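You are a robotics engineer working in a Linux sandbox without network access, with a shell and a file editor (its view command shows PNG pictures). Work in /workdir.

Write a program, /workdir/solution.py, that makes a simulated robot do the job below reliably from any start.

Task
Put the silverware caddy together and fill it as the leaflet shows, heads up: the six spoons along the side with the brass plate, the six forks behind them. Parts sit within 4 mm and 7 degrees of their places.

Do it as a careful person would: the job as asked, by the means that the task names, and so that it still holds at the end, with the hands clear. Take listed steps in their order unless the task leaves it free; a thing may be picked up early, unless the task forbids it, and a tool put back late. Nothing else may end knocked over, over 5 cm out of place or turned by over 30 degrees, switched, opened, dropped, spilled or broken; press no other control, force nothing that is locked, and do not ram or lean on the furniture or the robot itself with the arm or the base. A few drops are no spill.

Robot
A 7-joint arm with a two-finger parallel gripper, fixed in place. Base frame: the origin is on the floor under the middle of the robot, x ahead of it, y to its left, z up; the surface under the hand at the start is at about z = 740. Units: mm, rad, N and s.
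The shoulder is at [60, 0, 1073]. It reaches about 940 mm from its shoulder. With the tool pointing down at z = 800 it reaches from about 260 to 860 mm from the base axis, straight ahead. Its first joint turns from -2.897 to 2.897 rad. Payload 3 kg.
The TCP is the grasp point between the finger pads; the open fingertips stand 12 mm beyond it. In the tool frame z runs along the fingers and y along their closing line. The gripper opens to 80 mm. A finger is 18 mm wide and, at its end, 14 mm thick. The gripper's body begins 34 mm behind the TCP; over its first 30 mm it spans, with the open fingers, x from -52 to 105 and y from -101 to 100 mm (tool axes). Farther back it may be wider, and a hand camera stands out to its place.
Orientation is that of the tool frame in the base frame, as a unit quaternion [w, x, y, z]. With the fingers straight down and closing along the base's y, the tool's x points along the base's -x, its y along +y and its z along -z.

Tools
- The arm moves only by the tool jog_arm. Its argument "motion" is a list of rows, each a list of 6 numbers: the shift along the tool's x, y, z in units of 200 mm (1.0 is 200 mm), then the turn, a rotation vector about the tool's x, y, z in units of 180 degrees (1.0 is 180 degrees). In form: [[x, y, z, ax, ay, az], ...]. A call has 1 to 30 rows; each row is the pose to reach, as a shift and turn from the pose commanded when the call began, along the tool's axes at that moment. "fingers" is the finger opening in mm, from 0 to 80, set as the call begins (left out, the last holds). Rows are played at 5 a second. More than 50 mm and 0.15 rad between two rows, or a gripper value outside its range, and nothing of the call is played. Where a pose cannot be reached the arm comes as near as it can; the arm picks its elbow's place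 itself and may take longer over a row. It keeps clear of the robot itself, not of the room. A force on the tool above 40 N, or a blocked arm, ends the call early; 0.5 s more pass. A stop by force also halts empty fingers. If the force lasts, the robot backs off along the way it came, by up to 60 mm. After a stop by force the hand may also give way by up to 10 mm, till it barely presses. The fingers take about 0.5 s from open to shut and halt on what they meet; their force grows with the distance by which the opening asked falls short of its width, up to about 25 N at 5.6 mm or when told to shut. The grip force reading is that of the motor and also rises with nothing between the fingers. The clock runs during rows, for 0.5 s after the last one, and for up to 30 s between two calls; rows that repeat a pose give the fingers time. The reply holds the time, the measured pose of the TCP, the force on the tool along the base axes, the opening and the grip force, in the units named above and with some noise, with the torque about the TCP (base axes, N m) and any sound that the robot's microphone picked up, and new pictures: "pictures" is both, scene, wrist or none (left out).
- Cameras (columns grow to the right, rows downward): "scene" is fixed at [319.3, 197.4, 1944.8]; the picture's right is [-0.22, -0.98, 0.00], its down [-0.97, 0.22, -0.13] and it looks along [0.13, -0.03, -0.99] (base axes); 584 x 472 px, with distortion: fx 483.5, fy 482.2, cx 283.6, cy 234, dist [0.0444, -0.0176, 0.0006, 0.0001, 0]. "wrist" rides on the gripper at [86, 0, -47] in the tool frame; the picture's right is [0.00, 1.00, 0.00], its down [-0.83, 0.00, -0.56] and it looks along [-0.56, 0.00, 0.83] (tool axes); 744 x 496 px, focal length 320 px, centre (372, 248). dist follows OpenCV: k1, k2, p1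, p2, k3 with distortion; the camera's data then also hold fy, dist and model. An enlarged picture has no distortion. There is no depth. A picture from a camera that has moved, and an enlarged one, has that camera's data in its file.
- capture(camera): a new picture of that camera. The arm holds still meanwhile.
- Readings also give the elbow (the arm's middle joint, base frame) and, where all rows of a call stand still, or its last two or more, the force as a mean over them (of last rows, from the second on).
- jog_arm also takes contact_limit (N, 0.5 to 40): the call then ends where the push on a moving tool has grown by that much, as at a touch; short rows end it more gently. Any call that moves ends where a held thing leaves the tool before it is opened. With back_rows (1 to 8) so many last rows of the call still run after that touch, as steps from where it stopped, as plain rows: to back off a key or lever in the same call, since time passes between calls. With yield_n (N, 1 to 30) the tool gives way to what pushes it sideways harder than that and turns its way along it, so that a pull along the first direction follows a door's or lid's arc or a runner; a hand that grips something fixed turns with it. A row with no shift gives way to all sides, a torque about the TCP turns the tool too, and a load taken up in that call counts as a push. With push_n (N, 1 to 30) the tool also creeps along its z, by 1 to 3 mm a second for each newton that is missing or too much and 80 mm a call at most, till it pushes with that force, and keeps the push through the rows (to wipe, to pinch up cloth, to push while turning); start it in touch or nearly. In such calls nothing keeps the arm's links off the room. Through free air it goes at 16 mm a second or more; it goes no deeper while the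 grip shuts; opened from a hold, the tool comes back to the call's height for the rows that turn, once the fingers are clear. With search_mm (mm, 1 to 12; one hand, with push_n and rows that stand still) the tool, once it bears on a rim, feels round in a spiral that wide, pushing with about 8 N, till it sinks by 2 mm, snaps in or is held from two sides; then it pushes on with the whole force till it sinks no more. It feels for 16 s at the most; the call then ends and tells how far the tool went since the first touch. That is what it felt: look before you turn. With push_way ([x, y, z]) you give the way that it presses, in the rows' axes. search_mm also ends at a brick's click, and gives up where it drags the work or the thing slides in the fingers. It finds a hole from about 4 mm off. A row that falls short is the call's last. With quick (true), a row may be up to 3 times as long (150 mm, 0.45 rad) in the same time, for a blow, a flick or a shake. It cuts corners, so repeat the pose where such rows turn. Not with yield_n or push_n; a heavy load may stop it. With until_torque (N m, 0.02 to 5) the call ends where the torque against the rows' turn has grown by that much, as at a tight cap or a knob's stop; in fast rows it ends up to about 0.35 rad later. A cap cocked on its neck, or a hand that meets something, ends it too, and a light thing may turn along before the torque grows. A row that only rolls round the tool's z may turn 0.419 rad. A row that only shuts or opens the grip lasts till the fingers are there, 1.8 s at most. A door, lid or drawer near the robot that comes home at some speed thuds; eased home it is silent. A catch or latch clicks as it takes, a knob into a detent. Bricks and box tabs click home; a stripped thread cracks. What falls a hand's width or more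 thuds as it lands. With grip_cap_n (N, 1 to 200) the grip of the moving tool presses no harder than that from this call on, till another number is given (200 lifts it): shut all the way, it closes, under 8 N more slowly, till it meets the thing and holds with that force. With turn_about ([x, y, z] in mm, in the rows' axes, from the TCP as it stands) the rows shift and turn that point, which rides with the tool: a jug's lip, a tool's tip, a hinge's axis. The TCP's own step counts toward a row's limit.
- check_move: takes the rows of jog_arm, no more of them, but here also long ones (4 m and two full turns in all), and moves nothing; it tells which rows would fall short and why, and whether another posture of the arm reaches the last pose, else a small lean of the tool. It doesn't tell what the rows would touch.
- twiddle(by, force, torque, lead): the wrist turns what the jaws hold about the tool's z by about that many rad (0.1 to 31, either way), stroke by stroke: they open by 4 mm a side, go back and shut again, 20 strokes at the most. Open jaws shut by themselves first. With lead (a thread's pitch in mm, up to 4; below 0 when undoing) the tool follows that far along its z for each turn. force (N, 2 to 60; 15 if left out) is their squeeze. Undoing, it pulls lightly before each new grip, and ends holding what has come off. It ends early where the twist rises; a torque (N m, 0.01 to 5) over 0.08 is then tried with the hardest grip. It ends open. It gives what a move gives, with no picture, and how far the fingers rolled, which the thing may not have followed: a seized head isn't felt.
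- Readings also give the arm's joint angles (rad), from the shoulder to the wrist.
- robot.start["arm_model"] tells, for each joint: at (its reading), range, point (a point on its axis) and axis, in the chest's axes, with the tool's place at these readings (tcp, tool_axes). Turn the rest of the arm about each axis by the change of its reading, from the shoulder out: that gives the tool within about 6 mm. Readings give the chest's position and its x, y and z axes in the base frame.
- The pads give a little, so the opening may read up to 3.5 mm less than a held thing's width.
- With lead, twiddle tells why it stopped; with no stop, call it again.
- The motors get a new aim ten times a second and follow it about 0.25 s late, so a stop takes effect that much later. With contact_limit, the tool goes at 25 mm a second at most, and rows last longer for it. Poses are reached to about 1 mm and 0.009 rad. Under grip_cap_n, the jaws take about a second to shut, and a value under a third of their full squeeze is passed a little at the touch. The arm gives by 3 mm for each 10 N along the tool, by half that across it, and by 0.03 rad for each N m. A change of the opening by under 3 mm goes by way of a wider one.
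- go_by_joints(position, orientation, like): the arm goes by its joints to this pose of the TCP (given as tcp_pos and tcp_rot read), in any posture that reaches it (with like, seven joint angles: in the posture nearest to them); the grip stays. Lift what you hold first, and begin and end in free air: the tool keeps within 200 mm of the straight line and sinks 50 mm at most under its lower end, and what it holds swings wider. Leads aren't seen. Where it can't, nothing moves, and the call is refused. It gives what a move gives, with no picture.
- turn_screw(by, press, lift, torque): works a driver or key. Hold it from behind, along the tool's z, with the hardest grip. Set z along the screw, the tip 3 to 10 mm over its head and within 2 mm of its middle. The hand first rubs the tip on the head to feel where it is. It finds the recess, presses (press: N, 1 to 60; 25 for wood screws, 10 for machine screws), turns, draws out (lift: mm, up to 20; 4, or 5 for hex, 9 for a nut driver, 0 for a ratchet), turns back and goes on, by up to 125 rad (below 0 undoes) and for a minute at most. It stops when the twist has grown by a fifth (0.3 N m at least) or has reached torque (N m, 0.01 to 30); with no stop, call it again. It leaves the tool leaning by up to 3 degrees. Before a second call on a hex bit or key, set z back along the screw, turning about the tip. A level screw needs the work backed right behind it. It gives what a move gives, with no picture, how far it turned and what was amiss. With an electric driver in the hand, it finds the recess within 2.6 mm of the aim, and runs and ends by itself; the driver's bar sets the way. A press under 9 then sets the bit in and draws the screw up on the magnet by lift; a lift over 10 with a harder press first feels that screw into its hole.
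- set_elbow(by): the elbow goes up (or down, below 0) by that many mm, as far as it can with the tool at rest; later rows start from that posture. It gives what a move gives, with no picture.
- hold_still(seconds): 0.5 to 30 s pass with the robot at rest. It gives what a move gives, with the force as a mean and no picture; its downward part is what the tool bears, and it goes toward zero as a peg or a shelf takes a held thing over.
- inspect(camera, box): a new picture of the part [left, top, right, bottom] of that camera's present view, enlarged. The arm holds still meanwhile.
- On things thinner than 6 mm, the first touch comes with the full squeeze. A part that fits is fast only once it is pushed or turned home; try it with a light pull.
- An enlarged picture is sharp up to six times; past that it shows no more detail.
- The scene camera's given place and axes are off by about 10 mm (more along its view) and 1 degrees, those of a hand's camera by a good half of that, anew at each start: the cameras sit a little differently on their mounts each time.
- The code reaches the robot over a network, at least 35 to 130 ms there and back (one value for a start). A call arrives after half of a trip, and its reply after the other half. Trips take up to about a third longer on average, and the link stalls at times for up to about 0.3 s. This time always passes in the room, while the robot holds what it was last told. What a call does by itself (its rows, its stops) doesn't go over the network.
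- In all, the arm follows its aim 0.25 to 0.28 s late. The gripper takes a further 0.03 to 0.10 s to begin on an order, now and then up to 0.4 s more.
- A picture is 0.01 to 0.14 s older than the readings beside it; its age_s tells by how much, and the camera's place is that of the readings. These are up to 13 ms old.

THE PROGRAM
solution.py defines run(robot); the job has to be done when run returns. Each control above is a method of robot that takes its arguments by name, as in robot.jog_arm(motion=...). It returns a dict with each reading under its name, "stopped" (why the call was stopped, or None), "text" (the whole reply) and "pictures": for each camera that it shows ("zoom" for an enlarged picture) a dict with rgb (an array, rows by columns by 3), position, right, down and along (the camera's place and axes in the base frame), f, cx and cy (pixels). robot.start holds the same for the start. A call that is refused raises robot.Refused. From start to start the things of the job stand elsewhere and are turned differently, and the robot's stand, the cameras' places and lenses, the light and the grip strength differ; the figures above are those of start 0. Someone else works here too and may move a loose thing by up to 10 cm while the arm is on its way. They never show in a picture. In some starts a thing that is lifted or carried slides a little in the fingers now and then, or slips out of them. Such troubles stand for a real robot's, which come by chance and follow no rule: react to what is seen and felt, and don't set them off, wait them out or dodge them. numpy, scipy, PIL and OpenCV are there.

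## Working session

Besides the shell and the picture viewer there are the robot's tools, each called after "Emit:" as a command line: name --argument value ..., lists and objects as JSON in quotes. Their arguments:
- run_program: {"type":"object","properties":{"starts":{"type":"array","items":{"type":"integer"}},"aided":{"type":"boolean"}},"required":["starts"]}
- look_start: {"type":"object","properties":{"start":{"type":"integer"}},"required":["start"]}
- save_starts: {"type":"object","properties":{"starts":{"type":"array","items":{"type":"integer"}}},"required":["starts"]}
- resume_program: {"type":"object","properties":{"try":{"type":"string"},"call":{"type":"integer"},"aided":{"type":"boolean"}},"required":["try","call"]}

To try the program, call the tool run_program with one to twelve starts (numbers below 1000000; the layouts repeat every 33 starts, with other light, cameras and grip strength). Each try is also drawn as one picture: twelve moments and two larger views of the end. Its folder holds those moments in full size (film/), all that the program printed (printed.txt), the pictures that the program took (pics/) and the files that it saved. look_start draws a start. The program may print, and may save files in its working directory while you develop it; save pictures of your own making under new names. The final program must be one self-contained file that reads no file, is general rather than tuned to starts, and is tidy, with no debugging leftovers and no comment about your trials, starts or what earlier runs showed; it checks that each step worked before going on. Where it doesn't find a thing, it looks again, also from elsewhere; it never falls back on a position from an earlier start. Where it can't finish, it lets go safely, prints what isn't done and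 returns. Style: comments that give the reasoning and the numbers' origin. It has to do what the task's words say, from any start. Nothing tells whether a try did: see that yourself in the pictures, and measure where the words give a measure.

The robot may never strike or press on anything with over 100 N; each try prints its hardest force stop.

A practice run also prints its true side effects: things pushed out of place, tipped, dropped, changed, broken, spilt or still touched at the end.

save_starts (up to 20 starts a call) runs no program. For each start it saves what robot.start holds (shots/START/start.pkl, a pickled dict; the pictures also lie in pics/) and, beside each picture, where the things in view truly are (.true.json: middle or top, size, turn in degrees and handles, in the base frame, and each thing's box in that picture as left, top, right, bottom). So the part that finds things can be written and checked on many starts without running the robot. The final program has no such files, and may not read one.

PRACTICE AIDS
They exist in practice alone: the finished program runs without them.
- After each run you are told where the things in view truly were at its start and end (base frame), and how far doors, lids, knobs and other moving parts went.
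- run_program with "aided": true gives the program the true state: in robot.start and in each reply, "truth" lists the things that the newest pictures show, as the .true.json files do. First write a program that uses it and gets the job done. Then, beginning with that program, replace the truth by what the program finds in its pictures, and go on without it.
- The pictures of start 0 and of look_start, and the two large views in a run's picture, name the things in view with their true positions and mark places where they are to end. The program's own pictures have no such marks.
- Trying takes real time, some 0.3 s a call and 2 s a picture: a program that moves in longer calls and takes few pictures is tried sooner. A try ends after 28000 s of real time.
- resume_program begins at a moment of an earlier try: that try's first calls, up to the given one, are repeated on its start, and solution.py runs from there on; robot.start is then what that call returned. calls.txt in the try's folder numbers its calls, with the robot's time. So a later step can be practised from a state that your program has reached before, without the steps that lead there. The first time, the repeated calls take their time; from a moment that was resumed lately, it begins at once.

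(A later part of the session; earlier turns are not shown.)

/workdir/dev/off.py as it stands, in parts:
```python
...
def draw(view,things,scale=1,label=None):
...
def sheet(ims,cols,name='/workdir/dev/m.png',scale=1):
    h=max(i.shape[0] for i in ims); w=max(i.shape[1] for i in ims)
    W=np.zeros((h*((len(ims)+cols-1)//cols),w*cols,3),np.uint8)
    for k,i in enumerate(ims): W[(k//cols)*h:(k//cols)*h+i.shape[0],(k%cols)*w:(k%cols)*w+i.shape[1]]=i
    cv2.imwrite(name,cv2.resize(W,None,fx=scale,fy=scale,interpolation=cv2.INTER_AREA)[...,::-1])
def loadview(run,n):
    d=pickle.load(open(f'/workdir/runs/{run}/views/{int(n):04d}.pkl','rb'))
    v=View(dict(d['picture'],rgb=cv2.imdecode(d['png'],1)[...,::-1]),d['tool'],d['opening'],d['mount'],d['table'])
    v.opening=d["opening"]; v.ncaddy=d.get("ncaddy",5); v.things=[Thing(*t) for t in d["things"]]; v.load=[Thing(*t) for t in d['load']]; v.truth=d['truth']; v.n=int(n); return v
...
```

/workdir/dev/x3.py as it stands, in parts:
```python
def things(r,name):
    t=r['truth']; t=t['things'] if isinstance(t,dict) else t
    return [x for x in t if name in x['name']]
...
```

Emit:
run_program --starts '[341,343,350,353,362,376,383,395]' --aided true

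```text
start 341: the program ran to its end; ended at 1584 s after 553 calls; force stops 0; side effects: none; picture: runs/051_start341/film.png
truly, at the start (base frame, mm): slate caddy base middle [450.0, 409.0, 753.0], turned 150.0 degrees; pine tree end middle [252.0, 344.0, 813.0], turned -59.0 degrees; pine tree end middle [399.0, 244.0, 813.0], turned -38.0 degrees; caddy rail middle [310.0, 567.0, 746.0], turned 45.0 degrees; caddy rail middle [570.0, 224.0, 746.0], turned 43.0 degrees; bistro fork middle [186.0, 520.0, 747.0], turned -47.0 degrees; bistro fork middle [145.0, 549.0, 747.0], turned -43.0 degrees; bistro fork middle [119.0, 583.0, 747.0], turned -45.0 degrees; bistro fork middle [87.0, 611.0, 747.0], turned -44.0 degrees; bistro fork middle [37.0, 631.0, 747.0], turned -43.0 degrees; bistro fork middle [56.0, 752.0, 747.0], turned -42.0 degrees; bistro spoon middle [553.0, 129.0, 747.0], turned -46.0 degrees; bistro spoon middle [587.0, 103.0, 747.0], turned -43.0 degrees; bistro spoon middle [627.0, 72.0, 747.0], turned -45.0 degrees; bistro spoon middle [653.0, 29.0, 747.0], turned -46.0 degrees; bistro spoon middle [687.0, 3.0, 747.0], turned -43.0 degrees
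truly, at the end (base frame, mm): slate caddy base middle [450.0, 409.0, 753.0], turned 150.0 degrees; pine tree end middle [322.0, 482.0, 818.0], turned -120.0 degrees; pine tree end middle [578.0, 337.0, 818.0], turned -120.0 degrees; caddy rail middle [467.0, 439.0, 824.0], turned 150.0 degrees; caddy rail middle [433.0, 379.0, 824.0], turned 150.0 degrees; bistro fork middle [336.0, 433.0, 850.0], turned 150.0 degrees; bistro fork middle [377.0, 412.0, 850.0], turned 150.0 degrees; bistro fork middle [413.0, 391.0, 850.0], turned 150.0 degrees; bistro fork middle [452.0, 369.0, 850.0], turned 150.0 degrees; bistro fork middle [491.0, 348.0, 850.0], turned 150.0 degrees; bistro fork middle [527.0, 324.0, 850.0], turned 150.0 degrees; bistro spoon middle [561.0, 385.0, 847.0], turned 150.0 degrees; bistro spoon middle [525.0, 405.0, 847.0], turned 150.0 degrees; bistro spoon middle [486.0, 428.0, 847.0], turned 151.0 degrees; bistro spoon middle [447.0, 451.0, 847.0], turned 150.0 degrees; bistro spoon middle [408.0, 472.0, 847.0], turned 151.0 degrees

start 343: the program ran to its end; ended at 1321 s after 498 calls; force stops 0; side effects: none; picture: runs/051_start343/film.png
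truly, at the start (base frame, mm): slate caddy base middle [524.0, 409.0, 753.0], turned 118.0 degrees; pine tree end middle [339.0, 360.0, 813.0], turned -49.0 degrees; pine tree end middle [464.0, 219.0, 813.0], turned -23.0 degrees; caddy rail middle [329.0, 515.0, 746.0], turned 45.0 degrees; caddy rail middle [629.0, 216.0, 746.0], turned 45.0 degrees; bistro fork middle [248.0, 515.0, 747.0], turned -43.0 degrees; bistro fork middle [214.0, 546.0, 747.0], turned -43.0 degrees; bistro fork middle [190.0, 583.0, 747.0], turned -45.0 degrees; bistro fork middle [152.0, 605.0, 747.0], turned -47.0 degrees; bistro fork middle [121.0, 644.0, 747.0], turned -43.0 degrees; bistro fork middle [88.0, 738.0, 747.0], turned -36.0 degrees; bistro spoon middle [623.0, 136.0, 747.0], turned -46.0 degrees; bistro spoon middle [658.0, 103.0, 747.0], turned -43.0 degrees; bistro spoon middle [697.0, 72.0, 747.0], turned -45.0 degrees; bistro spoon middle [724.0, 29.0, 747.0], turned -47.0 degrees; bistro spoon middle [758.0, 3.0, 747.0], turned -43.0 degrees
truly, at the end (base frame, mm): slate caddy base middle [524.0, 409.0, 753.0], turned 118.0 degrees; pine tree end middle [455.0, 538.0, 818.0], turned -152.0 degrees; pine tree end middle [594.0, 279.0, 818.0], turned 28.0 degrees; caddy rail middle [494.0, 393.0, 824.0], turned 118.0 degrees; caddy rail middle [554.0, 425.0, 824.0], turned 118.0 degrees; bistro fork middle [548.0, 297.0, 850.0], turned 118.0 degrees; bistro fork middle [527.0, 334.0, 850.0], turned 118.0 degrees; bistro fork middle [505.0, 373.0, 850.0], turned 118.0 degrees; bistro fork middle [484.0, 412.0, 850.0], turned 118.0 degrees; bistro fork middle [463.0, 451.0, 850.0], turned 118.0 degrees; bistro fork middle [442.0, 488.0, 850.0], turned 119.0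 degrees; bistro spoon middle [503.0, 523.0, 847.0], turned 118.0 degrees; bistro spoon middle [524.0, 484.0, 847.0], turned 119.0 degrees; bistro spoon middle [543.0, 444.0, 847.0], turned 118.0 degrees; bistro spoon middle [564.0, 406.0, 847.0], turned 118.0 degrees; bistro spoon middle [584.0, 367.0, 847.0], turned 118.0 degrees

start 350: the program ran to its end; ended at 1667 s after 586 calls; force stops 0; side effects: none; picture: runs/051_start350/film.png
truly, at the start (base frame, mm): slate caddy base middle [513.0, 462.0, 753.0], turned 159.0 degrees; pine tree end middle [335.0, 394.0, 813.0], turned -50.0 degrees; pine tree end middle [422.0, 261.0, 813.0], turned -78.0 degrees; caddy rail middle [287.0, 538.0, 746.0], turned 47.0 degrees; caddy rail middle [593.0, 251.0, 746.0], turned 45.0 degrees; bistro fork middle [212.0, 545.0, 747.0], turned -47.0 degrees; bistro fork middle [185.0, 587.0, 747.0], turned -46.0 degrees; bistro fork middle [155.0, 619.0, 747.0], turned -45.0 degrees; bistro fork middle [127.0, 656.0, 747.0], turned -46.0 degrees; bistro fork middle [85.0, 680.0, 747.0], turned -43.0 degrees; bistro fork middle [68.0, 767.0, 747.0], turned -41.0 degrees; bistro spoon middle [595.0, 182.0, 747.0], turned -46.0 degrees; bistro spoon middle [623.0, 138.0, 747.0], turned -43.0 degrees; bistro spoon middle [662.0, 108.0, 747.0], turned -45.0 degrees; bistro spoon middle [688.0, 64.0, 747.0], turned -47.0 degrees; bistro spoon middle [723.0, 39.0, 747.0], turned -43.0 degrees
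truly, at the end (base frame, mm): slate caddy base middle [513.0, 462.0, 753.0], turned 159.0 degrees; pine tree end middle [375.0, 515.0, 818.0], turned -111.0 degrees; pine tree end middle [649.0, 409.0, 818.0], turned -111.0 degrees; caddy rail middle [524.0, 493.0, 824.0], turned -21.0 degrees; caddy rail middle [500.0, 430.0, 824.0], turned -21.0 degrees; bistro fork middle [399.0, 471.0, 850.0], turned 159.0 degrees; bistro fork middle [439.0, 454.0, 850.0], turned 159.0 degrees; bistro fork middle [480.0, 438.0, 850.0], turned 159.0 degrees; bistro fork middle [520.0, 423.0, 850.0], turned 158.0 degrees; bistro fork middle [562.0, 405.0, 850.0], turned 159.0 degrees; bistro fork middle [604.0, 391.0, 850.0], turned 159.0 degrees; bistro spoon middle [627.0, 454.0, 847.0], turned 159.0 degrees; bistro spoon middle [585.0, 468.0, 847.0], turned 159.0 degrees; bistro spoon middle [546.0, 486.0, 847.0], turned 159.0 degrees; bistro spoon middle [505.0, 502.0, 847.0], turned 159.0 degrees; bistro spoon middle [464.0, 518.0, 847.0], turned 159.0 degrees

start 353: the program ran to its end; ended at 1401 s after 536 calls; force stops 0; side effects: none; picture: runs/051_start353/film.png
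truly, at the start (base frame, mm): slate caddy base middle [471.0, 495.0, 753.0], turned 130.0 degrees; pine tree end middle [350.0, 418.0, 813.0], turned -54.0 degrees; pine tree end middle [326.0, 315.0, 813.0], turned -35.0 degrees; caddy rail middle [279.0, 603.0, 746.0], turned 47.0 degrees; caddy rail middle [553.0, 289.0, 746.0], turned 45.0 degrees; bistro fork middle [172.0, 580.0, 747.0], turned -47.0 degrees; bistro fork middle [145.0, 620.0, 747.0], turned -43.0 degrees; bistro fork middle [119.0, 654.0, 747.0], turned -45.0 degrees; bistro fork middle [80.0, 681.0, 747.0], turned -44.0 degrees; bistro fork middle [50.0, 715.0, 747.0], turned -43.0 degrees; bistro fork middle [21.0, 785.0, 747.0], turned -52.0 degrees; bistro spoon middle [535.0, 189.0, 747.0], turned -48.0 degrees; bistro spoon middle [587.0, 174.0, 747.0], turned -43.0 degrees; bistro spoon middle [627.0, 143.0, 747.0], turned -45.0 degrees; bistro spoon middle [653.0, 100.0, 747.0], turned -46.0 degrees; bistro spoon middle [687.0, 74.0, 747.0], turned -43.0 degrees
truly, at the end (base frame, mm): slate caddy base middle [471.0, 495.0, 753.0], turned 130.0 degrees; pine tree end middle [566.0, 383.0, 818.0], turned -139.0 degrees; pine tree end middle [376.0, 607.0, 818.0], turned -140.0 degrees; caddy rail middle [445.0, 473.0, 824.0], turned 130.0 degrees; caddy rail middle [496.0, 517.0, 824.0], turned 130.0 degrees; bistro fork middle [518.0, 389.0, 850.0], turned 130.0 degrees; bistro fork middle [489.0, 422.0, 850.0], turned 130.0 degrees; bistro fork middle [461.0, 456.0, 850.0], turned 130.0 degrees; bistro fork middle [432.0, 490.0, 850.0], turned 130.0 degrees; bistro fork middle [401.0, 523.0, 850.0], turned 130.0 degrees; bistro fork middle [374.0, 555.0, 850.0], turned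 130.0 degrees; bistro spoon middle [425.0, 600.0, 847.0], turned 131.0 degrees; bistro spoon middle [453.0, 568.0, 847.0], turned 130.0 degrees; bistro spoon middle [483.0, 535.0, 847.0], turned 131.0 degrees; bistro spoon middle [510.0, 501.0, 847.0], turned 130.0 degrees; bistro spoon middle [538.0, 467.0, 847.0], turned 131.0 degrees

start 362: the program ran to its end; ended at 1388 s after 497 calls; force stops 0; side effects: none; picture: runs/051_start362/film.png
truly, at the start (base frame, mm): slate caddy base middle [483.0, 369.0, 753.0], turned 125.0 degrees; pine tree end middle [318.0, 322.0, 813.0], turned -56.0 degrees; pine tree end middle [401.0, 216.0, 813.0], turned -50.0 degrees; caddy rail middle [279.0, 470.0, 746.0], turned 45.0 degrees; caddy rail middle [580.0, 174.0, 746.0], turned 44.0 degrees; bistro fork middle [219.0, 483.0, 747.0], turned -48.0 degrees; bistro fork middle [181.0, 514.0, 747.0], turned -43.0 degrees; bistro fork middle [155.0, 548.0, 747.0], turned -45.0 degrees; bistro fork middle [116.0, 570.0, 747.0], turned -46.0 degrees; bistro fork middle [76.0, 595.0, 747.0], turned -48.0 degrees; bistro fork middle [90.0, 729.0, 747.0], turned -39.0 degrees; bistro spoon middle [589.0, 93.0, 747.0], turned -46.0 degrees; bistro spoon middle [623.0, 68.0, 747.0], turned -43.0 degrees; bistro spoon middle [662.0, 37.0, 747.0], turned -45.0 degrees; bistro spoon middle [688.0, -6.0, 747.0], turned -46.0 degrees; bistro spoon middle [723.0, -32.0, 747.0], turned -43.0 degrees
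truly, at the end (base frame, mm): slate caddy base middle [483.0, 369.0, 753.0], turned 125.0 degrees; pine tree end middle [399.0, 489.0, 818.0], turned -145.0 degrees; pine tree end middle [568.0, 249.0, 818.0], turned -145.0 degrees; caddy rail middle [456.0, 350.0, 824.0], turned 125.0 degrees; caddy rail middle [511.0, 389.0, 824.0], turned 125.0 degrees; bistro fork middle [520.0, 260.0, 850.0], turned 125.0 degrees; bistro fork middle [493.0, 295.0, 850.0], turned 125.0 degrees; bistro fork middle [468.0, 331.0, 850.0], turned 125.0 degrees; bistro fork middle [442.0, 367.0, 850.0], turned 125.0 degrees; bistro fork middle [416.0, 403.0, 850.0], turned 125.0 degrees; bistro fork middle [392.0, 440.0, 850.0], turned 125.0 degrees; bistro spoon middle [447.0, 479.0, 847.0], turned 125.0 degrees; bistro spoon middle [473.0, 442.0, 847.0], turned 125.0 degrees; bistro spoon middle [498.0, 408.0, 847.0], turned 125.0 degrees; bistro spoon middle [523.0, 372.0, 847.0], turned 125.0 degrees; bistro spoon middle [549.0, 336.0, 847.0], turned 125.0 degrees

start 376: the program ran to its end; ended at 1335 s after 494 calls; force stops 0; side effects: none; picture: runs/051_start376/film.png
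truly, at the start (base frame, mm): slate caddy base middle [524.0, 409.0, 753.0], turned 118.0 degrees; pine tree end middle [339.0, 360.0, 813.0], turned -49.0 degrees; pine tree end middle [464.0, 219.0, 813.0], turned -23.0 degrees; caddy rail middle [329.0, 515.0, 746.0], turned 45.0 degrees; caddy rail middle [629.0, 216.0, 746.0], turned 45.0 degrees; bistro fork middle [248.0, 515.0, 747.0], turned -43.0 degrees; bistro fork middle [214.0, 546.0, 747.0], turned -43.0 degrees; bistro fork middle [190.0, 583.0, 747.0], turned -45.0 degrees; bistro fork middle [152.0, 605.0, 747.0], turned -47.0 degrees; bistro fork middle [121.0, 644.0, 747.0], turned -43.0 degrees; bistro fork middle [88.0, 738.0, 747.0], turned -36.0 degrees; bistro spoon middle [623.0, 136.0, 747.0], turned -46.0 degrees; bistro spoon middle [658.0, 103.0, 747.0], turned -43.0 degrees; bistro spoon middle [697.0, 72.0, 747.0], turned -45.0 degrees; bistro spoon middle [724.0, 29.0, 747.0], turned -47.0 degrees; bistro spoon middle [758.0, 3.0, 747.0], turned -43.0 degrees
truly, at the end (base frame, mm): slate caddy base middle [524.0, 409.0, 753.0], turned 118.0 degrees; pine tree end middle [455.0, 539.0, 818.0], turned -152.0 degrees; pine tree end middle [593.0, 279.0, 818.0], turned 28.0 degrees; caddy rail middle [494.0, 393.0, 824.0], turned 118.0 degrees; caddy rail middle [554.0, 426.0, 824.0], turned 118.0 degrees; bistro fork middle [545.0, 297.0, 850.0], turned 118.0 degrees; bistro fork middle [524.0, 335.0, 850.0], turned 118.0 degrees; bistro fork middle [505.0, 374.0, 850.0], turned 118.0 degrees; bistro fork middle [484.0, 413.0, 850.0], turned 118.0 degrees; bistro fork middle [464.0, 452.0, 850.0], turned 118.0 degrees; bistro fork middle [441.0, 490.0, 850.0], turned 118.0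 degrees; bistro spoon middle [502.0, 523.0, 847.0], turned 118.0 degrees; bistro spoon middle [525.0, 483.0, 847.0], turned 118.0 degrees; bistro spoon middle [544.0, 445.0, 847.0], turned 118.0 degrees; bistro spoon middle [564.0, 406.0, 847.0], turned 118.0 degrees; bistro spoon middle [586.0, 368.0, 847.0], turned 119.0 degrees

start 383: the program ran to its end; ended at 1555 s after 546 calls; force stops 0; side effects: none; picture: runs/051_start383/film.png
truly, at the start (base frame, mm): slate caddy base middle [512.0, 462.0, 753.0], turned 159.0 degrees; pine tree end middle [335.0, 394.0, 813.0], turned -50.0 degrees; pine tree end middle [422.0, 261.0, 813.0], turned -78.0 degrees; caddy rail middle [286.0, 538.0, 746.0], turned 47.0 degrees; caddy rail middle [593.0, 251.0, 746.0], turned 45.0 degrees; bistro fork middle [212.0, 545.0, 747.0], turned -46.0 degrees; bistro fork middle [185.0, 587.0, 747.0], turned -46.0 degrees; bistro fork middle [155.0, 619.0, 747.0], turned -45.0 degrees; bistro fork middle [127.0, 657.0, 747.0], turned -46.0 degrees; bistro fork middle [85.0, 680.0, 747.0], turned -43.0 degrees; bistro fork middle [67.0, 767.0, 747.0], turned -41.0 degrees; bistro spoon middle [595.0, 183.0, 747.0], turned -46.0 degrees; bistro spoon middle [623.0, 138.0, 747.0], turned -43.0 degrees; bistro spoon middle [662.0, 108.0, 747.0], turned -45.0 degrees; bistro spoon middle [688.0, 64.0, 747.0], turned -46.0 degrees; bistro spoon middle [723.0, 39.0, 747.0], turned -43.0 degrees
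truly, at the end (base frame, mm): slate caddy base middle [512.0, 462.0, 753.0], turned 159.0 degrees; pine tree end middle [375.0, 515.0, 818.0], turned -111.0 degrees; pine tree end middle [649.0, 409.0, 818.0], turned -111.0 degrees; caddy rail middle [525.0, 494.0, 824.0], turned -22.0 degrees; caddy rail middle [500.0, 430.0, 824.0], turned -21.0 degrees; bistro fork middle [399.0, 470.0, 850.0], turned 158.0 degrees; bistro fork middle [439.0, 454.0, 850.0], turned 159.0 degrees; bistro fork middle [479.0, 440.0, 850.0], turned 159.0 degrees; bistro fork middle [521.0, 423.0, 850.0], turned 159.0 degrees; bistro fork middle [562.0, 407.0, 850.0], turned 159.0 degrees; bistro fork middle [601.0, 391.0, 850.0], turned 158.0 degrees; bistro spoon middle [626.0, 453.0, 847.0], turned 158.0 degrees; bistro spoon middle [586.0, 471.0, 847.0], turned 159.0 degrees; bistro spoon middle [544.0, 486.0, 847.0], turned 158.0 degrees; bistro spoon middle [505.0, 501.0, 847.0], turned 159.0 degrees; bistro spoon middle [463.0, 518.0, 847.0], turned 158.0 degrees

start 395: the program ran to its end; ended at 1426 s after 517 calls; force stops 0; side effects: none; picture: runs/051_start395/film.png
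truly, at the start (base frame, mm): slate caddy base middle [483.0, 369.0, 753.0], turned 125.0 degrees; pine tree end middle [318.0, 322.0, 813.0], turned -56.0 degrees; pine tree end middle [401.0, 216.0, 813.0], turned -50.0 degrees; caddy rail middle [279.0, 470.0, 746.0], turned 45.0 degrees; caddy rail middle [580.0, 174.0, 746.0], turned 44.0 degrees; bistro fork middle [219.0, 483.0, 747.0], turned -48.0 degrees; bistro fork middle [181.0, 514.0, 747.0], turned -43.0 degrees; bistro fork middle [155.0, 548.0, 747.0], turned -45.0 degrees; bistro fork middle [116.0, 570.0, 747.0], turned -46.0 degrees; bistro fork middle [76.0, 595.0, 747.0], turned -48.0 degrees; bistro fork middle [90.0, 729.0, 747.0], turned -39.0 degrees; bistro spoon middle [589.0, 93.0, 747.0], turned -46.0 degrees; bistro spoon middle [623.0, 68.0, 747.0], turned -43.0 degrees; bistro spoon middle [662.0, 37.0, 747.0], turned -45.0 degrees; bistro spoon middle [688.0, -6.0, 747.0], turned -46.0 degrees; bistro spoon middle [723.0, -32.0, 747.0], turned -43.0 degrees
truly, at the end (base frame, mm): slate caddy base middle [483.0, 369.0, 753.0], turned 125.0 degrees; pine tree end middle [399.0, 489.0, 818.0], turned -144.0 degrees; pine tree end middle [568.0, 249.0, 818.0], turned -145.0 degrees; caddy rail middle [456.0, 350.0, 824.0], turned 125.0 degrees; caddy rail middle [512.0, 390.0, 824.0], turned 125.0 degrees; bistro fork middle [520.0, 260.0, 850.0], turned 125.0 degrees; bistro fork middle [495.0, 296.0, 850.0], turned 125.0 degrees; bistro fork middle [469.0, 331.0, 850.0], turned 125.0 degrees; bistro fork middle [443.0, 367.0, 850.0], turned 125.0 degrees; bistro fork middle [418.0, 404.0, 850.0], turned 125.0 degrees; bistro fork middle [390.0, 439.0, 850.0], turned 125.0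 degrees; bistro spoon middle [449.0, 478.0, 847.0], turned 125.0 degrees; bistro spoon middle [473.0, 444.0, 847.0], turned 125.0 degrees; bistro spoon middle [499.0, 406.0, 847.0], turned 125.0 degrees; bistro spoon middle [524.0, 371.0, 847.0], turned 125.0 degrees; bistro spoon middle [549.0, 336.0, 847.0], turned 125.0 degrees
```

```bash
cd /workdir; for d in runs/051_*; do echo == $d; grep -E "Trouble|STAGED spoon|too far|search|bring near|truth|Not done|built" $d/out.txt | sed 's/np.float64//g; s/array//g' | cut -c1-190; grep FITTED $d/out.txt | tail -1 | cut -c1-160;  grep FITTED $d/out.txt | sed "s/.*FITTED ('\(.\).*/\1/" | tr -d '\n'; echo; done; cat dev/final_measure.py
```

```text
== runs/051_start341
[61 175s] search [-3.96 -7.42  2.3 ]
[202 586s] search [1.48 0.85 1.23]
[320 919s] STAGED spoon 74.0 -135.83 [(([0.67, 0.07, 0.37]), -120.0, 0)]
[354 1027s] STAGED spoon 94.0 -115.83 [(([-1.33,  2.07,  0.37]), -120.0, 3)]
[389 1131s] STAGED spoon 74.0 -135.83 [(([1.67, 1.07, 0.37]), -120.0, 0)]
[432 1245s] STAGED spoon 74.0 -135.83 [(([-2.33, -0.93,  0.37]), -120.0, 3)]
[478 1369s] STAGED spoon 74.0 -135.83 [(([1.67, 1.07, 0.37]), -120.0, 0)]
[496 1428s] bring near [801.59 -13.15 747.9 ] to [689.37   5.88 747.9 ] 80 0 0 0
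[529 1522s] STAGED spoon 74.0 -135.83 []
[553 1584s] The caddy is built and filled.
[548 1571s] FITTED ('spoon', 110.0, -34.0) [] [371.33 492.93 846.63] 150.17 real 1965 cpu 180
eerrffffffssssss
== runs/051_start343
[293 782s] STAGED spoon -74.0 44.32 [(([0.68, 1.51, 0.87]), 28.0, 1)]
[328 871s] STAGED spoon -94.0 24.32 [(([0.68, 0.51, 0.87]), 28.0, 1)]
[361 962s] STAGED spoon -94.0 24.32 [(([1.68, 0.51, 0.87]), 28.0, 1)]
[399 1058s] STAGED spoon -74.0 44.32 [(([0.68, 0.51, 0.87]), 28.0, 0)]
[429 1139s] search [1.35 0.47 1.16]
[433 1150s] STAGED spoon -74.0 44.32 [(([0.68, 0.51, 0.87]), 45.0, 0)]
[449 1193s] bring near [860.68 -17.3  747.4 ] to [760.23   5.39 747.4 ] 80 0 10 0
[477 1271s] STAGED spoon -74.0 44.32 []
[498 1321s] The caddy is built and filled.
[494 1312s] FITTED ('spoon', -110.0, -34.0) [] [606.32 328.49 846.13] 118.32 real 1610 cpu 113
eerrffffffssssss
== runs/051_start350
[58 169s] search [ 1.09  0.57 -0.3 ]
[298 879s] STAGED spoon 74.0 -127.44 [(([0.49, 0.95, 0.37]), -111.0, 1)]
[333 981s] STAGED spoon 74.0 -127.44 [(([1.49, 0.95, 0.37]), -112.0, 0)]
[373 1095s] STAGED spoon 94.0 -107.44 [(([-3.51, -1.05,  0.37]), -111.0, 4)]
[414 1196s] STAGED spoon 94.0 -107.44 [(([-4.51, -1.05,  0.37]), -111.0, 5)]
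[448 1300s] STAGED spoon 74.0 -127.44 [(([0.49, 0.95, 0.37]), -112.0, 1)]
[464 1350s] bring near [826.59  39.14 747.9 ] to [725.19  40.44 747.9 ] 80 0 0 0
[493 1442s] STAGED spoon 94.0 -107.44 []
[498 1452s] Trouble: the fingers met something on their way round the spoon.
[499 1453s]    truth [('spoon', [627.0, 454.0, 847.0], 159.0, 0), ('spoon', [585.0, 468.0, 847.0], 159.0, 0), ('spoon', [546.0, 486.0, 847.0], 158.0, 0), ('spoon', [505.0, 503.0, 847.0], 158
[507 1472s] STAGED spoon 94.0 -107.44 []
[510 1480s] Trouble: the fingers met something on their way round the spoon.
[511 1481s]    truth [('spoon', [627.0, 454.0, 847.0], 159.0, 0), ('spoon', [585.0, 468.0, 847.0], 159.0, 0), ('spoon', [546.0, 486.0, 847.0], 159.0, 0), ('spoon', [505.0, 503.0, 847.0], 158
[519 1500s] STAGED spoon 94.0 -107.44 []
[522 1509s] Trouble: the fingers met something on their way round the spoon.
[523 1510s]    truth [('spoon', [627.0, 454.0, 847.0], 159.0, 0), ('spoon', [585.0, 468.0, 847.0], 159.0, 0), ('spoon', [546.0, 486.0, 847.0], 159.0, 0), ('spoon', [505.0, 503.0, 847.0], 158
[531 1529s] STAGED spoon 94.0 -107.44 []
[536 1539s] Trouble: the fingers met something on their way round the spoon.
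[537 1540s]    truth [('spoon', [627.0, 454.0, 847.0], 159.0, 0), ('spoon', [585.0, 468.0, 847.0], 159.0, 0), ('spoon', [546.0, 486.0, 847.0], 159.0, 0), ('spoon', [505.0, 503.0, 847.0], 159
[545 1559s] STAGED spoon 94.0 -107.44 []
[548 1567s] Trouble: the fingers met something on their way round the spoon.
[549 1568s]    truth [('spoon', [627.0, 454.0, 847.0], 159.0, 0), ('spoon', [585.0, 468.0, 847.0], 159.0, 0), ('spoon', [546.0, 486.0, 847.0], 159.0, 0), ('spoon', [505.0, 503.0, 847.0], 159
[557 1587s] Trouble: the spoon does not stand in its hole.
[558 1588s]    truth [('spoon', [585.0, 468.0, 847.0], 159.0, 0), ('spoon', [546.0, 486.0, 847.0], 159.0, 0), ('spoon', [505.0, 503.0, 847.0], 159.0, 0), ('spoon', [464.0, 519.0, 847.0], 159
[567 1609s] STAGED spoon 80.0 -121.44 []
[586 1667s] The caddy is built and filled.
[580 1650s] FITTED ('spoon', 110.0, -34.0) [] [422.51 534.05 846.63] 158.56 real 2071 cpu 210
eerrffffffssssss
== runs/051_start353
[64 156s] Trouble: the move was stopped in row 1: the held thing left the tool.
[65 157s]    truth [('rail', [279.0, 601.0, 746.0], 48.0, 0)] tcp [256.9 577.1 784.4]
[299 748s] search [0.09 1.1  0.97]
[341 862s] STAGED spoon -114.0 16.49 [(([ 0.15, -0.42,  0.37]), 0.0, 1)]
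[374 954s] STAGED spoon -94.0 36.49 [(([0.15, 0.58, 0.37]), 39.0, 1)]
[407 1044s] STAGED spoon -94.0 36.49 [(([1.15, 0.58, 0.37]), 40.0, 1)]
[440 1137s] STAGED spoon -74.0 56.49 [(([0.15, 0.58, 0.37]), 42.0, 1)]
[471 1227s] STAGED spoon -74.0 56.49 [(([1.15, 0.58, 0.37]), 40.0, 1)]
[511 1342s] STAGED spoon -74.0 56.49 []
[536 1401s] The caddy is built and filled.
[532 1388s] FITTED ('spoon', -110.0, -34.0) [] [567.85 433.42 846.63] 130.49 real 1649 cpu 138
eerrffffffssssss
== runs/051_start362
[96 255s] search [-0.25  0.9  -1.34]
[252 707s] search [-0.94  0.45 -0.61]
[288 824s] STAGED spoon -94.0 31.22 [(([0.63, 2.21, 0.47]), 35.0, 1)]
[322 915s] STAGED spoon -94.0 31.22 [(([0.63, 2.21, 0.47]), 35.0, 0)]
[354 1005s] STAGED spoon -94.0 31.22 [(([0.63, 1.21, 0.47]), 35.0, 1)]
[390 1099s] STAGED spoon -74.0 51.22 [(([1.63, 2.21, 0.47]), 35.0, 0)]
[427 1199s] STAGED spoon -94.0 31.22 [(([0.63, 1.21, 0.47]), 35.0, 1)]
[448 1253s] bring near [864.26  11.18 747.8 ] to [724.88 -30.28 747.8 ] 80 0 10 0
[476 1332s] STAGED spoon -94.0 31.22 []
[497 1388s] The caddy is built and filled.
[493 1379s] FITTED ('spoon', -110.0, -34.0) [] [574.37 298.79 846.53] 125.22 real 1735 cpu 123
eerrffffffssssss
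== runs/051_start376
[296 791s] STAGED spoon -74.0 44.18 [(([ 1.93, -1.18,  0.47]), 28.0, 2)]
[330 881s] STAGED spoon -94.0 24.18 [(([-0.07,  0.82,  0.47]), 28.0, 1)]
[365 973s] STAGED spoon -114.0 4.18 [(([-1.07, -4.18,  0.47]), 28.0, 5)]
[398 1066s] STAGED spoon -74.0 44.18 [(([0.93, 0.82, 0.47]), 28.0, 1)]
[427 1155s] STAGED spoon -74.0 44.18 [(([-1.07, -4.18,  0.47]), 28.0, 5)]
[445 1199s] bring near [860.37 -17.13 747.8 ] to [759.86   5.32 747.8 ] 80 0 10 0
[476 1280s] STAGED spoon -94.0 24.18 []
[494 1335s] The caddy is built and filled.
[490 1326s] FITTED ('spoon', -110.0, -34.0) [] [606.07 328.18 846.53] 118.18 real 1550 cpu 115
eerrffffffssssss
== runs/051_start383
[283 785s] search [ 0.48 -0.89  1.89]
[324 901s] STAGED spoon 74.0 -127.43 [(([-3.57, -1.11,  0.47]), -111.0, 4)]
[369 1019s] STAGED spoon 74.0 -127.43 [(([0.43, 0.89, 0.47]), -111.0, 1)]
[404 1123s] STAGED spoon 74.0 -127.43 [(([-3.57, -1.11,  0.47]), -111.0, 4)]
[441 1228s] search [1.36 1.23 4.03]
[446 1242s] STAGED spoon 74.0 -127.43 [(([ 1.43, -0.11,  0.47]), -128.0, 0)]
[481 1353s] STAGED spoon 74.0 -127.43 [(([ 0.43, -1.11,  0.47]), -111.0, 1)]
[497 1404s] bring near [825.89  39.29 747.8 ] to [724.33  40.4  747.8 ] 80 0 0 0
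[527 1496s] STAGED spoon 74.0 -127.43 [(([-4.57, -1.11,  0.47]), -111.0, 4)]
[546 1555s] The caddy is built and filled.
[540 1537s] FITTED ('spoon', 110.0, -34.0) [] [422.57 534.11 846.53] 158.57 real 1866 cpu 179
eerrffffffssssss
== runs/051_start395
[128 338s] search [-0.85  1.69  0.92]
[261 716s] search [-0.34  0.26 -0.5 ]
[303 841s] STAGED spoon -74.0 51.37 [(([-0.77,  0.92,  0.47]), 47.0, 0)]
[334 931s] STAGED spoon -74.0 51.37 [(([0.23, 0.92, 0.47]), 35.0, 1)]
[364 1021s] STAGED spoon -94.0 31.37 [(([0.23, 0.92, 0.47]), 35.0, 1)]
[400 1118s] STAGED spoon -94.0 31.37 [(([0.23, 1.92, 0.47]), 35.0, 0)]
[441 1225s] STAGED spoon -74.0 51.37 [(([1.23, 0.92, 0.47]), 35.0, 1)]
[461 1278s] bring near [864.3   11.25 747.8 ] to [724.72 -29.92 747.8 ] 80 0 10 0
[494 1363s] STAGED spoon -94.0 31.37 []
[517 1426s] The caddy is built and filled.
[512 1413s] FITTED ('spoon', -110.0, -34.0) [] [574.77 299.08 846.53] 125.37 real 1653 cpu 124
eerrffffffssssss
import numpy as np
# base (x,y,yaw); then ends, rails, forks, spoons as told after run 046
D={22:((524,475,-52),[(435,591,-142),(615,359,-142)],[(498,454,128),(552,497,128)],[(620,410,-52),(593,443,-52),(565,479,-53),(538,512,-52),(511,550,-53),(485,582,-52)],[(565,367,-52),(539,403,-52),(511,438,-52),(483,472,-52),(457,507,-52)]),
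23:((471,495,130),[(566,383,-139),(376,607,-139)],[(445,473,131),(497,518,130)],[(516,388,130),(488,422,130),(460,456,130),(431,489,130),(403,525,130),(372,556,131)],[(570,433,131),(540,465,131),(512,502,130),(484,535,130),(454,568,130)]),
24:((553,513,-57),[(473,636,-147),(633,390,-147)],[(582,532,123),(525,495,123)],[(642,441,-57),(619,478,-57),(593,514,-57),(571,551,-57),(546,588,-57),(521,624,-57)],[(584,403,-57),(561,441,-57),(537,477,-57),(512,513,-57),(487,550,-57)]),
25:((410,380,-43),[(304,481,-133),(518,279,-133)],[(433,405,137),(388,356,137)],[(354,479,-43),(513,329,-43),(481,360,-43),(449,390,-43),(416,420,-43),(385,450,-44)],[(467,280,-43),(435,310,-43),(402,341,-44),(371,370,-43),(339,400,-43)]),
26:((452,422,-36),[(333,510,-126),(570,336,-126)],[(472,450,144),(431,396,144)],[(384,516,-36),(419,490,-37),(454,464,-36),(489,438,-37),(526,411,-36),(559,386,-37)],[(343,461,-36),(378,435,-36),(414,409,-36),(449,383,-36),(484,357,-36)]),
27:((561,515,-50),[(466,628,-139),(655,403,-140)],[(535,494,130),(587,537,130)],[(658,453,-50),(629,488,-50),(602,522,-50),(575,554,-50),(546,588,-50),(516,619,-50)],[(605,410,-49),(578,444,-50),(548,477,-49),(521,510,-49),(491,544,-50)]),
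28:((461,417,-45),[(357,521,-135),(565,313,-134)],[(438,394,135),(485,441,135)],[(562,363,-45),(533,394,-45),(501,425,-45),(471,456,-45),(438,487,-45),(407,520,-45)],[(514,315,-45),(484,348,-45),(453,377,-45),(421,409,-45),(391,440,-45)]),
29:((561,515,-33),[(438,594,-123),(685,435,-123)],[(580,544,147),(542,487,147)],[(489,604,-33),(524,579,-33),(560,556,-33),(598,531,-33),(635,508,-33),(672,485,-33)],[(450,546,-33),(487,523,-33),(525,497,-33),(562,475,-33),(599,451,-32)]),
30:((412,516,-52),[(322,632,-142),(502,400,-142)],[(385,495,128),(439,537,128)],[(506,452,-52),(479,485,-52),(452,520,-52),(425,554,-52),(398,588,-52),(371,624,-52)],[(452,409,-52),(426,443,-52),(398,479,-52),(372,512,-52),(345,546,-52)]),
31:((534,487,-63),[(467,618,-153),(601,356,-153)],[(504,471,117),(563,503,117)],[(613,404,-63),(593,443,-63),(574,483,-63),(552,522,-63),(534,561,-63),(514,601,-63)],[(553,373,-63),(533,412,-63),(514,452,-63),(494,491,-63),(473,528,-62)]),
32:((483,369,125),[(399,490,-145),(568,249,-145)],[(457,350,125),(511,389,125)],[(519,261,125),(493,296,125),(469,331,125),(443,368,125),(417,403,125),(393,438,125)],[(574,299,126),(550,335,126),(526,371,126),(497,407,125),(472,442,126)])}
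X=(-110,-66,-22,22,66,110); P=[[(-147,0),(147,0)],[(0,34),(0,-34)],[(x,34) for x in X],[(x,-34) for x in X]]
for s,(b,*G) in D.items():
    a=np.radians(b[2]); R=np.array([[np.cos(a),np.sin(a)],[-np.sin(a),np.cos(a)]]); d=[]; t=[]
    for g,p,(off,per) in zip(G,P,((90,180),(0,180),(0,360),(0,360))):
        for x,y,w in g:
            d.append(np.linalg.norm(np.array(p)-R@[x-b[0],y-b[1]],axis=1).min()); t.append(abs((w-b[2]-off+per/2)%per-per/2))
    print(s,'worst %.1f mm, %.0f deg'%(max(d),max(t)))
```

```bash
cd /workdir; sed -n '/^\[48[0-9]/,$p' runs/051_start350/out.txt | grep -v "truth\|stock\|base" | sed 's/np.float64//g; s/array//g' | cut -c1-170; awk '($1>=484 && $1<=499)||($1>=508&&$1<=510)||($1>=520&&$1<=522)||($1>=568&&$1<=574)' runs/051_start350/calls.log | cut -c1-210
cat > dev/f9.py <<'EOF'
__name__='x'
exec(open('/workdir/dev/off.py').read())
ims=[]
for n in (492,493,499,511):
    v=loadview('051_start350',n); ims.append(draw(v,[v.things[v.ncaddy-1]],label=str(n)))
sheet(ims,2)
EOF
python3 dev/f9.py
```

```text
[481 1398s] grasp spoon 5.8 [-0.06  0.97  0.  ]
[484 1418s] held spoon 2 0.84 [-1.16  0.43 -0.06] [ 0.34  0.22 -0.44] [-1.01  1.06  0.37]
[488 1427s] stop spoon 4.0 [-0.69  0.13  4.43] [0.01, 0.01, -0.02]
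[493 1442s] identify spoon ('spoon', 20) 0.6 (0.48, ('spoon', -160)) 0.7
[493 1442s] STAGED spoon 94.0 -107.44 []
[498 1452s] Trouble: the fingers met something on their way round the spoon.
[507 1472s] identify spoon ('spoon', 0) 0.66 (0.48, ('spoon', 160)) 0.66
[507 1472s] STAGED spoon 94.0 -107.44 []
[510 1480s] Trouble: the fingers met something on their way round the spoon.
[519 1500s] identify spoon ('spoon', 0) 0.71 (0.5, ('spoon', -160)) 0.71
[519 1500s] STAGED spoon 94.0 -107.44 []
[522 1509s] Trouble: the fingers met something on their way round the spoon.
[531 1529s] identify spoon ('spoon', 0) 0.65 (0.54, ('spoon', -180)) 0.65
[531 1529s] STAGED spoon 94.0 -107.44 []
[536 1539s] Trouble: the fingers met something on their way round the spoon.
[545 1559s] identify spoon ('spoon', 0) 0.63 (0.5, ('spoon', -180)) 0.63
[545 1559s] STAGED spoon 94.0 -107.44 []
[548 1567s] Trouble: the fingers met something on their way round the spoon.
[557 1587s] Trouble: the spoon does not stand in its hole.
[567 1609s] identify spoon ('spoon', 80) 0.22 (0.52, ('spoon', -80)) 0.71
[567 1609s] STAGED spoon 80.0 -121.44 []
[571 1625s] grasp spoon 7.6 [0.41 0.14 1.51]
[571 1625s] pinch -95.76 [-0.5, -0.4, 0.7] [0.02, 0.0, -0.04] [  34.   29.   25.  103.  -19.   53. -142.]
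[573 1633s] held spoon 2 0.86 [-3.87 -0.32 -2.54] [-0.6   1.34  0.03] [ 0.03  1.43 -2.51]
[577 1642s] stop spoon 1.0 [-0.47 -0.71  2.61] [-0.04, 0.0, 0.0]
[580 1650s] FITTED ('spoon', 110.0, -34.0) [] [422.51 534.05 846.63] 158.56 real 2071 cpu 210
[586 1667s] The caddy is built and filled.
484 jog_arm 12 {'pictures': 'wrist'} -> 1418.0 [359.6, 583.1, 973.3] [0.196, 0.751, -0.255, 0.576] F [-0.01, -0.02, -0.63] T [-0.02, 0.03, 0.02] w 5.8 43.3 J [ 64.  50.  25.  76. -76. 113. -46.]  
485 jog_arm 4 {} -> 1419.6 [416.7, 540.8, 969.7] [0.195, 0.75, -0.261, 0.576] F [0.0, -1.7, 0.0] T [0.02, 0.0, -0.04] w 5.8 43.4 J [ 56.  45.  25.  85. -78. 108. -44.]  
486 jog_arm 2 {} -> 1420.6 [417.0, 539.5, 955.2] [0.196, 0.749, -0.262, 0.576] F [-0.5, -0.6, -1.8] T [-0.03, 0.0, 0.02] w 5.8 42.9 J [ 56.  46.  25.  85. -78. 107. -43.]  
487 jog_arm 1 {} -> 1421.3 [415.6, 539.7, 956.1] [0.193, 0.751, -0.258, 0.576] F [0.5, 0.1, -0.3] T [-0.01, 0.02, 0.02] w 5.8 43.0 J [ 56.  46.  25.  85. -78. 107. -43.]  
488 jog_arm 26 {'contact_limit': 7.0} -> 1427.1 [415.3, 539.7, 880.4] [0.194, 0.75, -0.258, 0.577] F [-1.2, -0.6, -0.6] T [0.01, 0.01, -0.02] w 5.8 42.8 J [ 58.  54.  23.  83. -78. 105. -38.]  
489 jog_arm 3 {'fingers': 13.8} -> 1428.3 [415.3, 539.6, 880.1] [0.194, 0.753, -0.257, 0.573] F [-0.44, -0.26, -0.43] T [0.04, 0.0, -0.02] w 14.0 0.4 J [ 58.  54.  23.  83. -78. 104. -39.]  
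490 jog_arm 3 {} -> 1429.5 [384.9, 564.4, 891.3] [0.194, 0.753, -0.257, 0.573] F [0.6, 0.1, -0.4] T [-0.03, -0.01, -0.01] w 13.9 0.1 J [ 61.  55.  23.  78. -77. 108. -40.]  
491 jog_arm 30 {'fingers': 80.0} -> 1436.8 [400.4, 535.6, 1004.2] [0.084, -0.183, 0.979, 0.015] F [0.5, 0.9, 0.2] T [0.04, 0.01, 0.03] w 80.2 0.1 J [ 31.  17.  30. 111. -20.  48.  50.]  
492 jog_arm 3 {'fingers': 80.0, 'pictures': 'wrist'} -> 1437.9 [400.5, 535.1, 1004.0] [0.106, -0.137, 0.985, 0.013] F [-0.06, 0.29, 0.23] T [0.0, 0.01, -0.02] w 80.2 0.1 J [ 32.  17.  29. 112. -23.  47.  58.]  
493 jog_arm 13 {'fingers': 80.0, 'pictures': 'wrist'} -> 1441.5 [416.2, 511.5, 1004.5] [-0.068, 0.737, -0.668, -0.078] F [0.23, 0.05, -0.22] T [0.0, 0.0, 0.0] w 80.2 0.0 J [  9.  18.  47. 115.  -7.  44. -37.]  
494 jog_arm 7 {'fingers': 34.0} -> 1447.9 [423.3, 533.7, 977.1] [-0.023, 0.801, -0.598, 0.016] F [0.02, 0.3, -0.27] T [0.01, 0.0, -0.01] w 33.4 0.1 J [ 20.  27.  41. 104. -24.  55. -36.]  
495 jog_arm 3 {} -> 1449.1 [423.9, 535.2, 956.9] [-0.023, 0.801, -0.598, 0.016] F [0.0, -0.2, -0.3] T [0.01, 0.0, -0.03] w 33.4 0.0 J [ 21.  29.  40. 105. -25.  53. -35.]  
496 jog_arm 1 {} -> 1449.8 [423.7, 534.0, 957.2] [-0.023, 0.801, -0.598, 0.016] F [0.6, -0.2, 0.0] T [0.02, 0.04, 0.04] w 33.4 0.0 J [ 20.  28.  40. 105. -25.  53. -35.]  
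497 jog_arm 1 {} -> 1450.6 [422.7, 534.2, 956.4] [-0.023, 0.801, -0.598, 0.016] F [-0.4, 0.0, 0.6] T [-0.01, -0.02, 0.01] w 33.4 0.1 J [ 20.  28.  40. 105. -25.  52. -34.]  
498 jog_arm 13 {'contact_limit': 3.0} -> 1451.8 [422.9, 534.5, 952.2] [-0.022, 0.801, -0.598, 0.016] F [-0.5, 0.5, -0.3] T [0.05, 0.01, 0.01] w 33.4 0.0 J [ 21.  29.  40. 105. -25.  52. -34.] stopped in row 3: 
499 jog_arm 1 {'pictures': 'wrist'} -> 1452.6 [422.9, 534.5, 952.2] [-0.023, 0.801, -0.598, 0.016] F [0.06, 0.04, 0.27] T [-0.01, -0.01, 0.02] w 33.4 0.0 J [ 21.  29.  40. 105. -25.  52. -34.]  
508 jog_arm 7 {'fingers': 34.0} -> 1478.1 [422.9, 533.7, 977.0] [-0.023, 0.8, -0.599, 0.018] F [0.12, 0.32, -0.58] T [0.0, -0.01, -0.04] w 34.3 0.1 J [ 45.  21.  12. 105.  -8.  52. -45.]  
509 jog_arm 3 {} -> 1479.3 [422.9, 534.5, 956.8] [-0.023, 0.8, -0.599, 0.018] F [0.9, -0.2, 0.2] T [-0.02, 0.0, -0.02] w 34.3 0.0 J [ 45.  23.  12. 106.  -9.  50. -44.]  
510 jog_arm 13 {'contact_limit': 3.0} -> 1480.5 [423.1, 535.1, 952.3] [-0.022, 0.8, -0.599, 0.018] F [0.8, 0.1, 0.7] T [-0.03, 0.04, 0.01] w 34.3 0.1 J [ 45.  23.  12. 106.  -9.  49. -44.] stopped in row 3: the
520 jog_arm 7 {'fingers': 34.0} -> 1506.7 [422.2, 533.8, 976.9] [-0.022, 0.8, -0.599, 0.016] F [0.31, 0.36, -0.51] T [0.03, 0.0, -0.01] w 34.6 0.1 J [ 45.  21.  12. 105.  -8.  52. -45.]  
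521 jog_arm 3 {} -> 1507.8 [422.5, 533.9, 957.6] [-0.022, 0.8, -0.599, 0.016] F [-0.1, 0.4, 0.1] T [0.0, -0.02, 0.03] w 34.6 0.0 J [ 45.  23.  12. 106.  -9.  50. -45.]  
522 jog_arm 13 {'contact_limit': 3.0} -> 1509.1 [423.6, 534.1, 952.2] [-0.021, 0.8, -0.599, 0.016] F [0.4, 0.1, 0.1] T [0.04, 0.03, -0.01] w 34.6 0.0 J [ 45.  23.  12. 106.  -9.  49. -45.] stopped in row 4: the
568 jog_arm 20 {'fingers': 34.0} -> 1617.3 [422.3, 532.9, 976.2] [0.026, 0.964, 0.263, 0.004] F [-0.06, 0.17, 0.02] T [0.01, 0.01, 0.01] w 34.6 0.1 J [  32.   25.   28.  101.  -17.   59. -144.]  
569 jog_arm 3 {} -> 1619.3 [422.9, 533.5, 956.3] [0.027, 0.964, 0.263, 0.008] F [0.5, -0.7, 0.7] T [0.02, 0.01, 0.02] w 34.6 0.1 J [  32.   27.   28.  102.  -18.   57. -143.]  
570 jog_arm 13 {'contact_limit': 3.0} -> 1623.2 [422.3, 533.5, 920.7] [0.027, 0.964, 0.263, 0.008] F [0.6, 0.0, -0.4] T [0.02, 0.02, -0.03] w 34.6 0.1 J [  34.   29.   25.  103.  -19.   53. -142.]  
571 jog_arm 3 {'fingers': 0.0} -> 1624.6 [422.3, 533.6, 920.9] [0.027, 0.964, 0.263, 0.008] F [0.0, 0.29, 0.44] T [0.02, 0.0, -0.04] w 7.6 43.6 J [  34.   29.   25.  103.  -19.   53. -142.]  
572 jog_arm 13 {} -> 1627.8 [422.8, 532.8, 1019.0] [0.029, 0.964, 0.263, 0.008] F [-0.2, -0.5, -1.1] T [0.04, -0.01, 0.0] w 7.5 43.2 J [  32.   22.   28.   99.  -15.   64. -145.]  
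573 jog_arm 17 {'pictures': 'wrist'} -> 1633.3 [401.0, 543.0, 1016.7] [0.027, 0.983, -0.184, -0.005] F [-0.05, 0.25, -1.0] T [0.0, -0.01, -0.01] w 7.5 42.9 J [ 37.  22.  24.  98. -10.  65. -94.]  
574 jog_arm 2 {} -> 1634.5 [426.3, 532.8, 1012.7] [0.019, 0.983, -0.184, -0.014] F [-0.4, 0.2, -0.8] T [0.0, 0.01, 0.04] w 7.5 43.5 J [ 35.  23.  24.  97.  -9.  64. -97.]  
```

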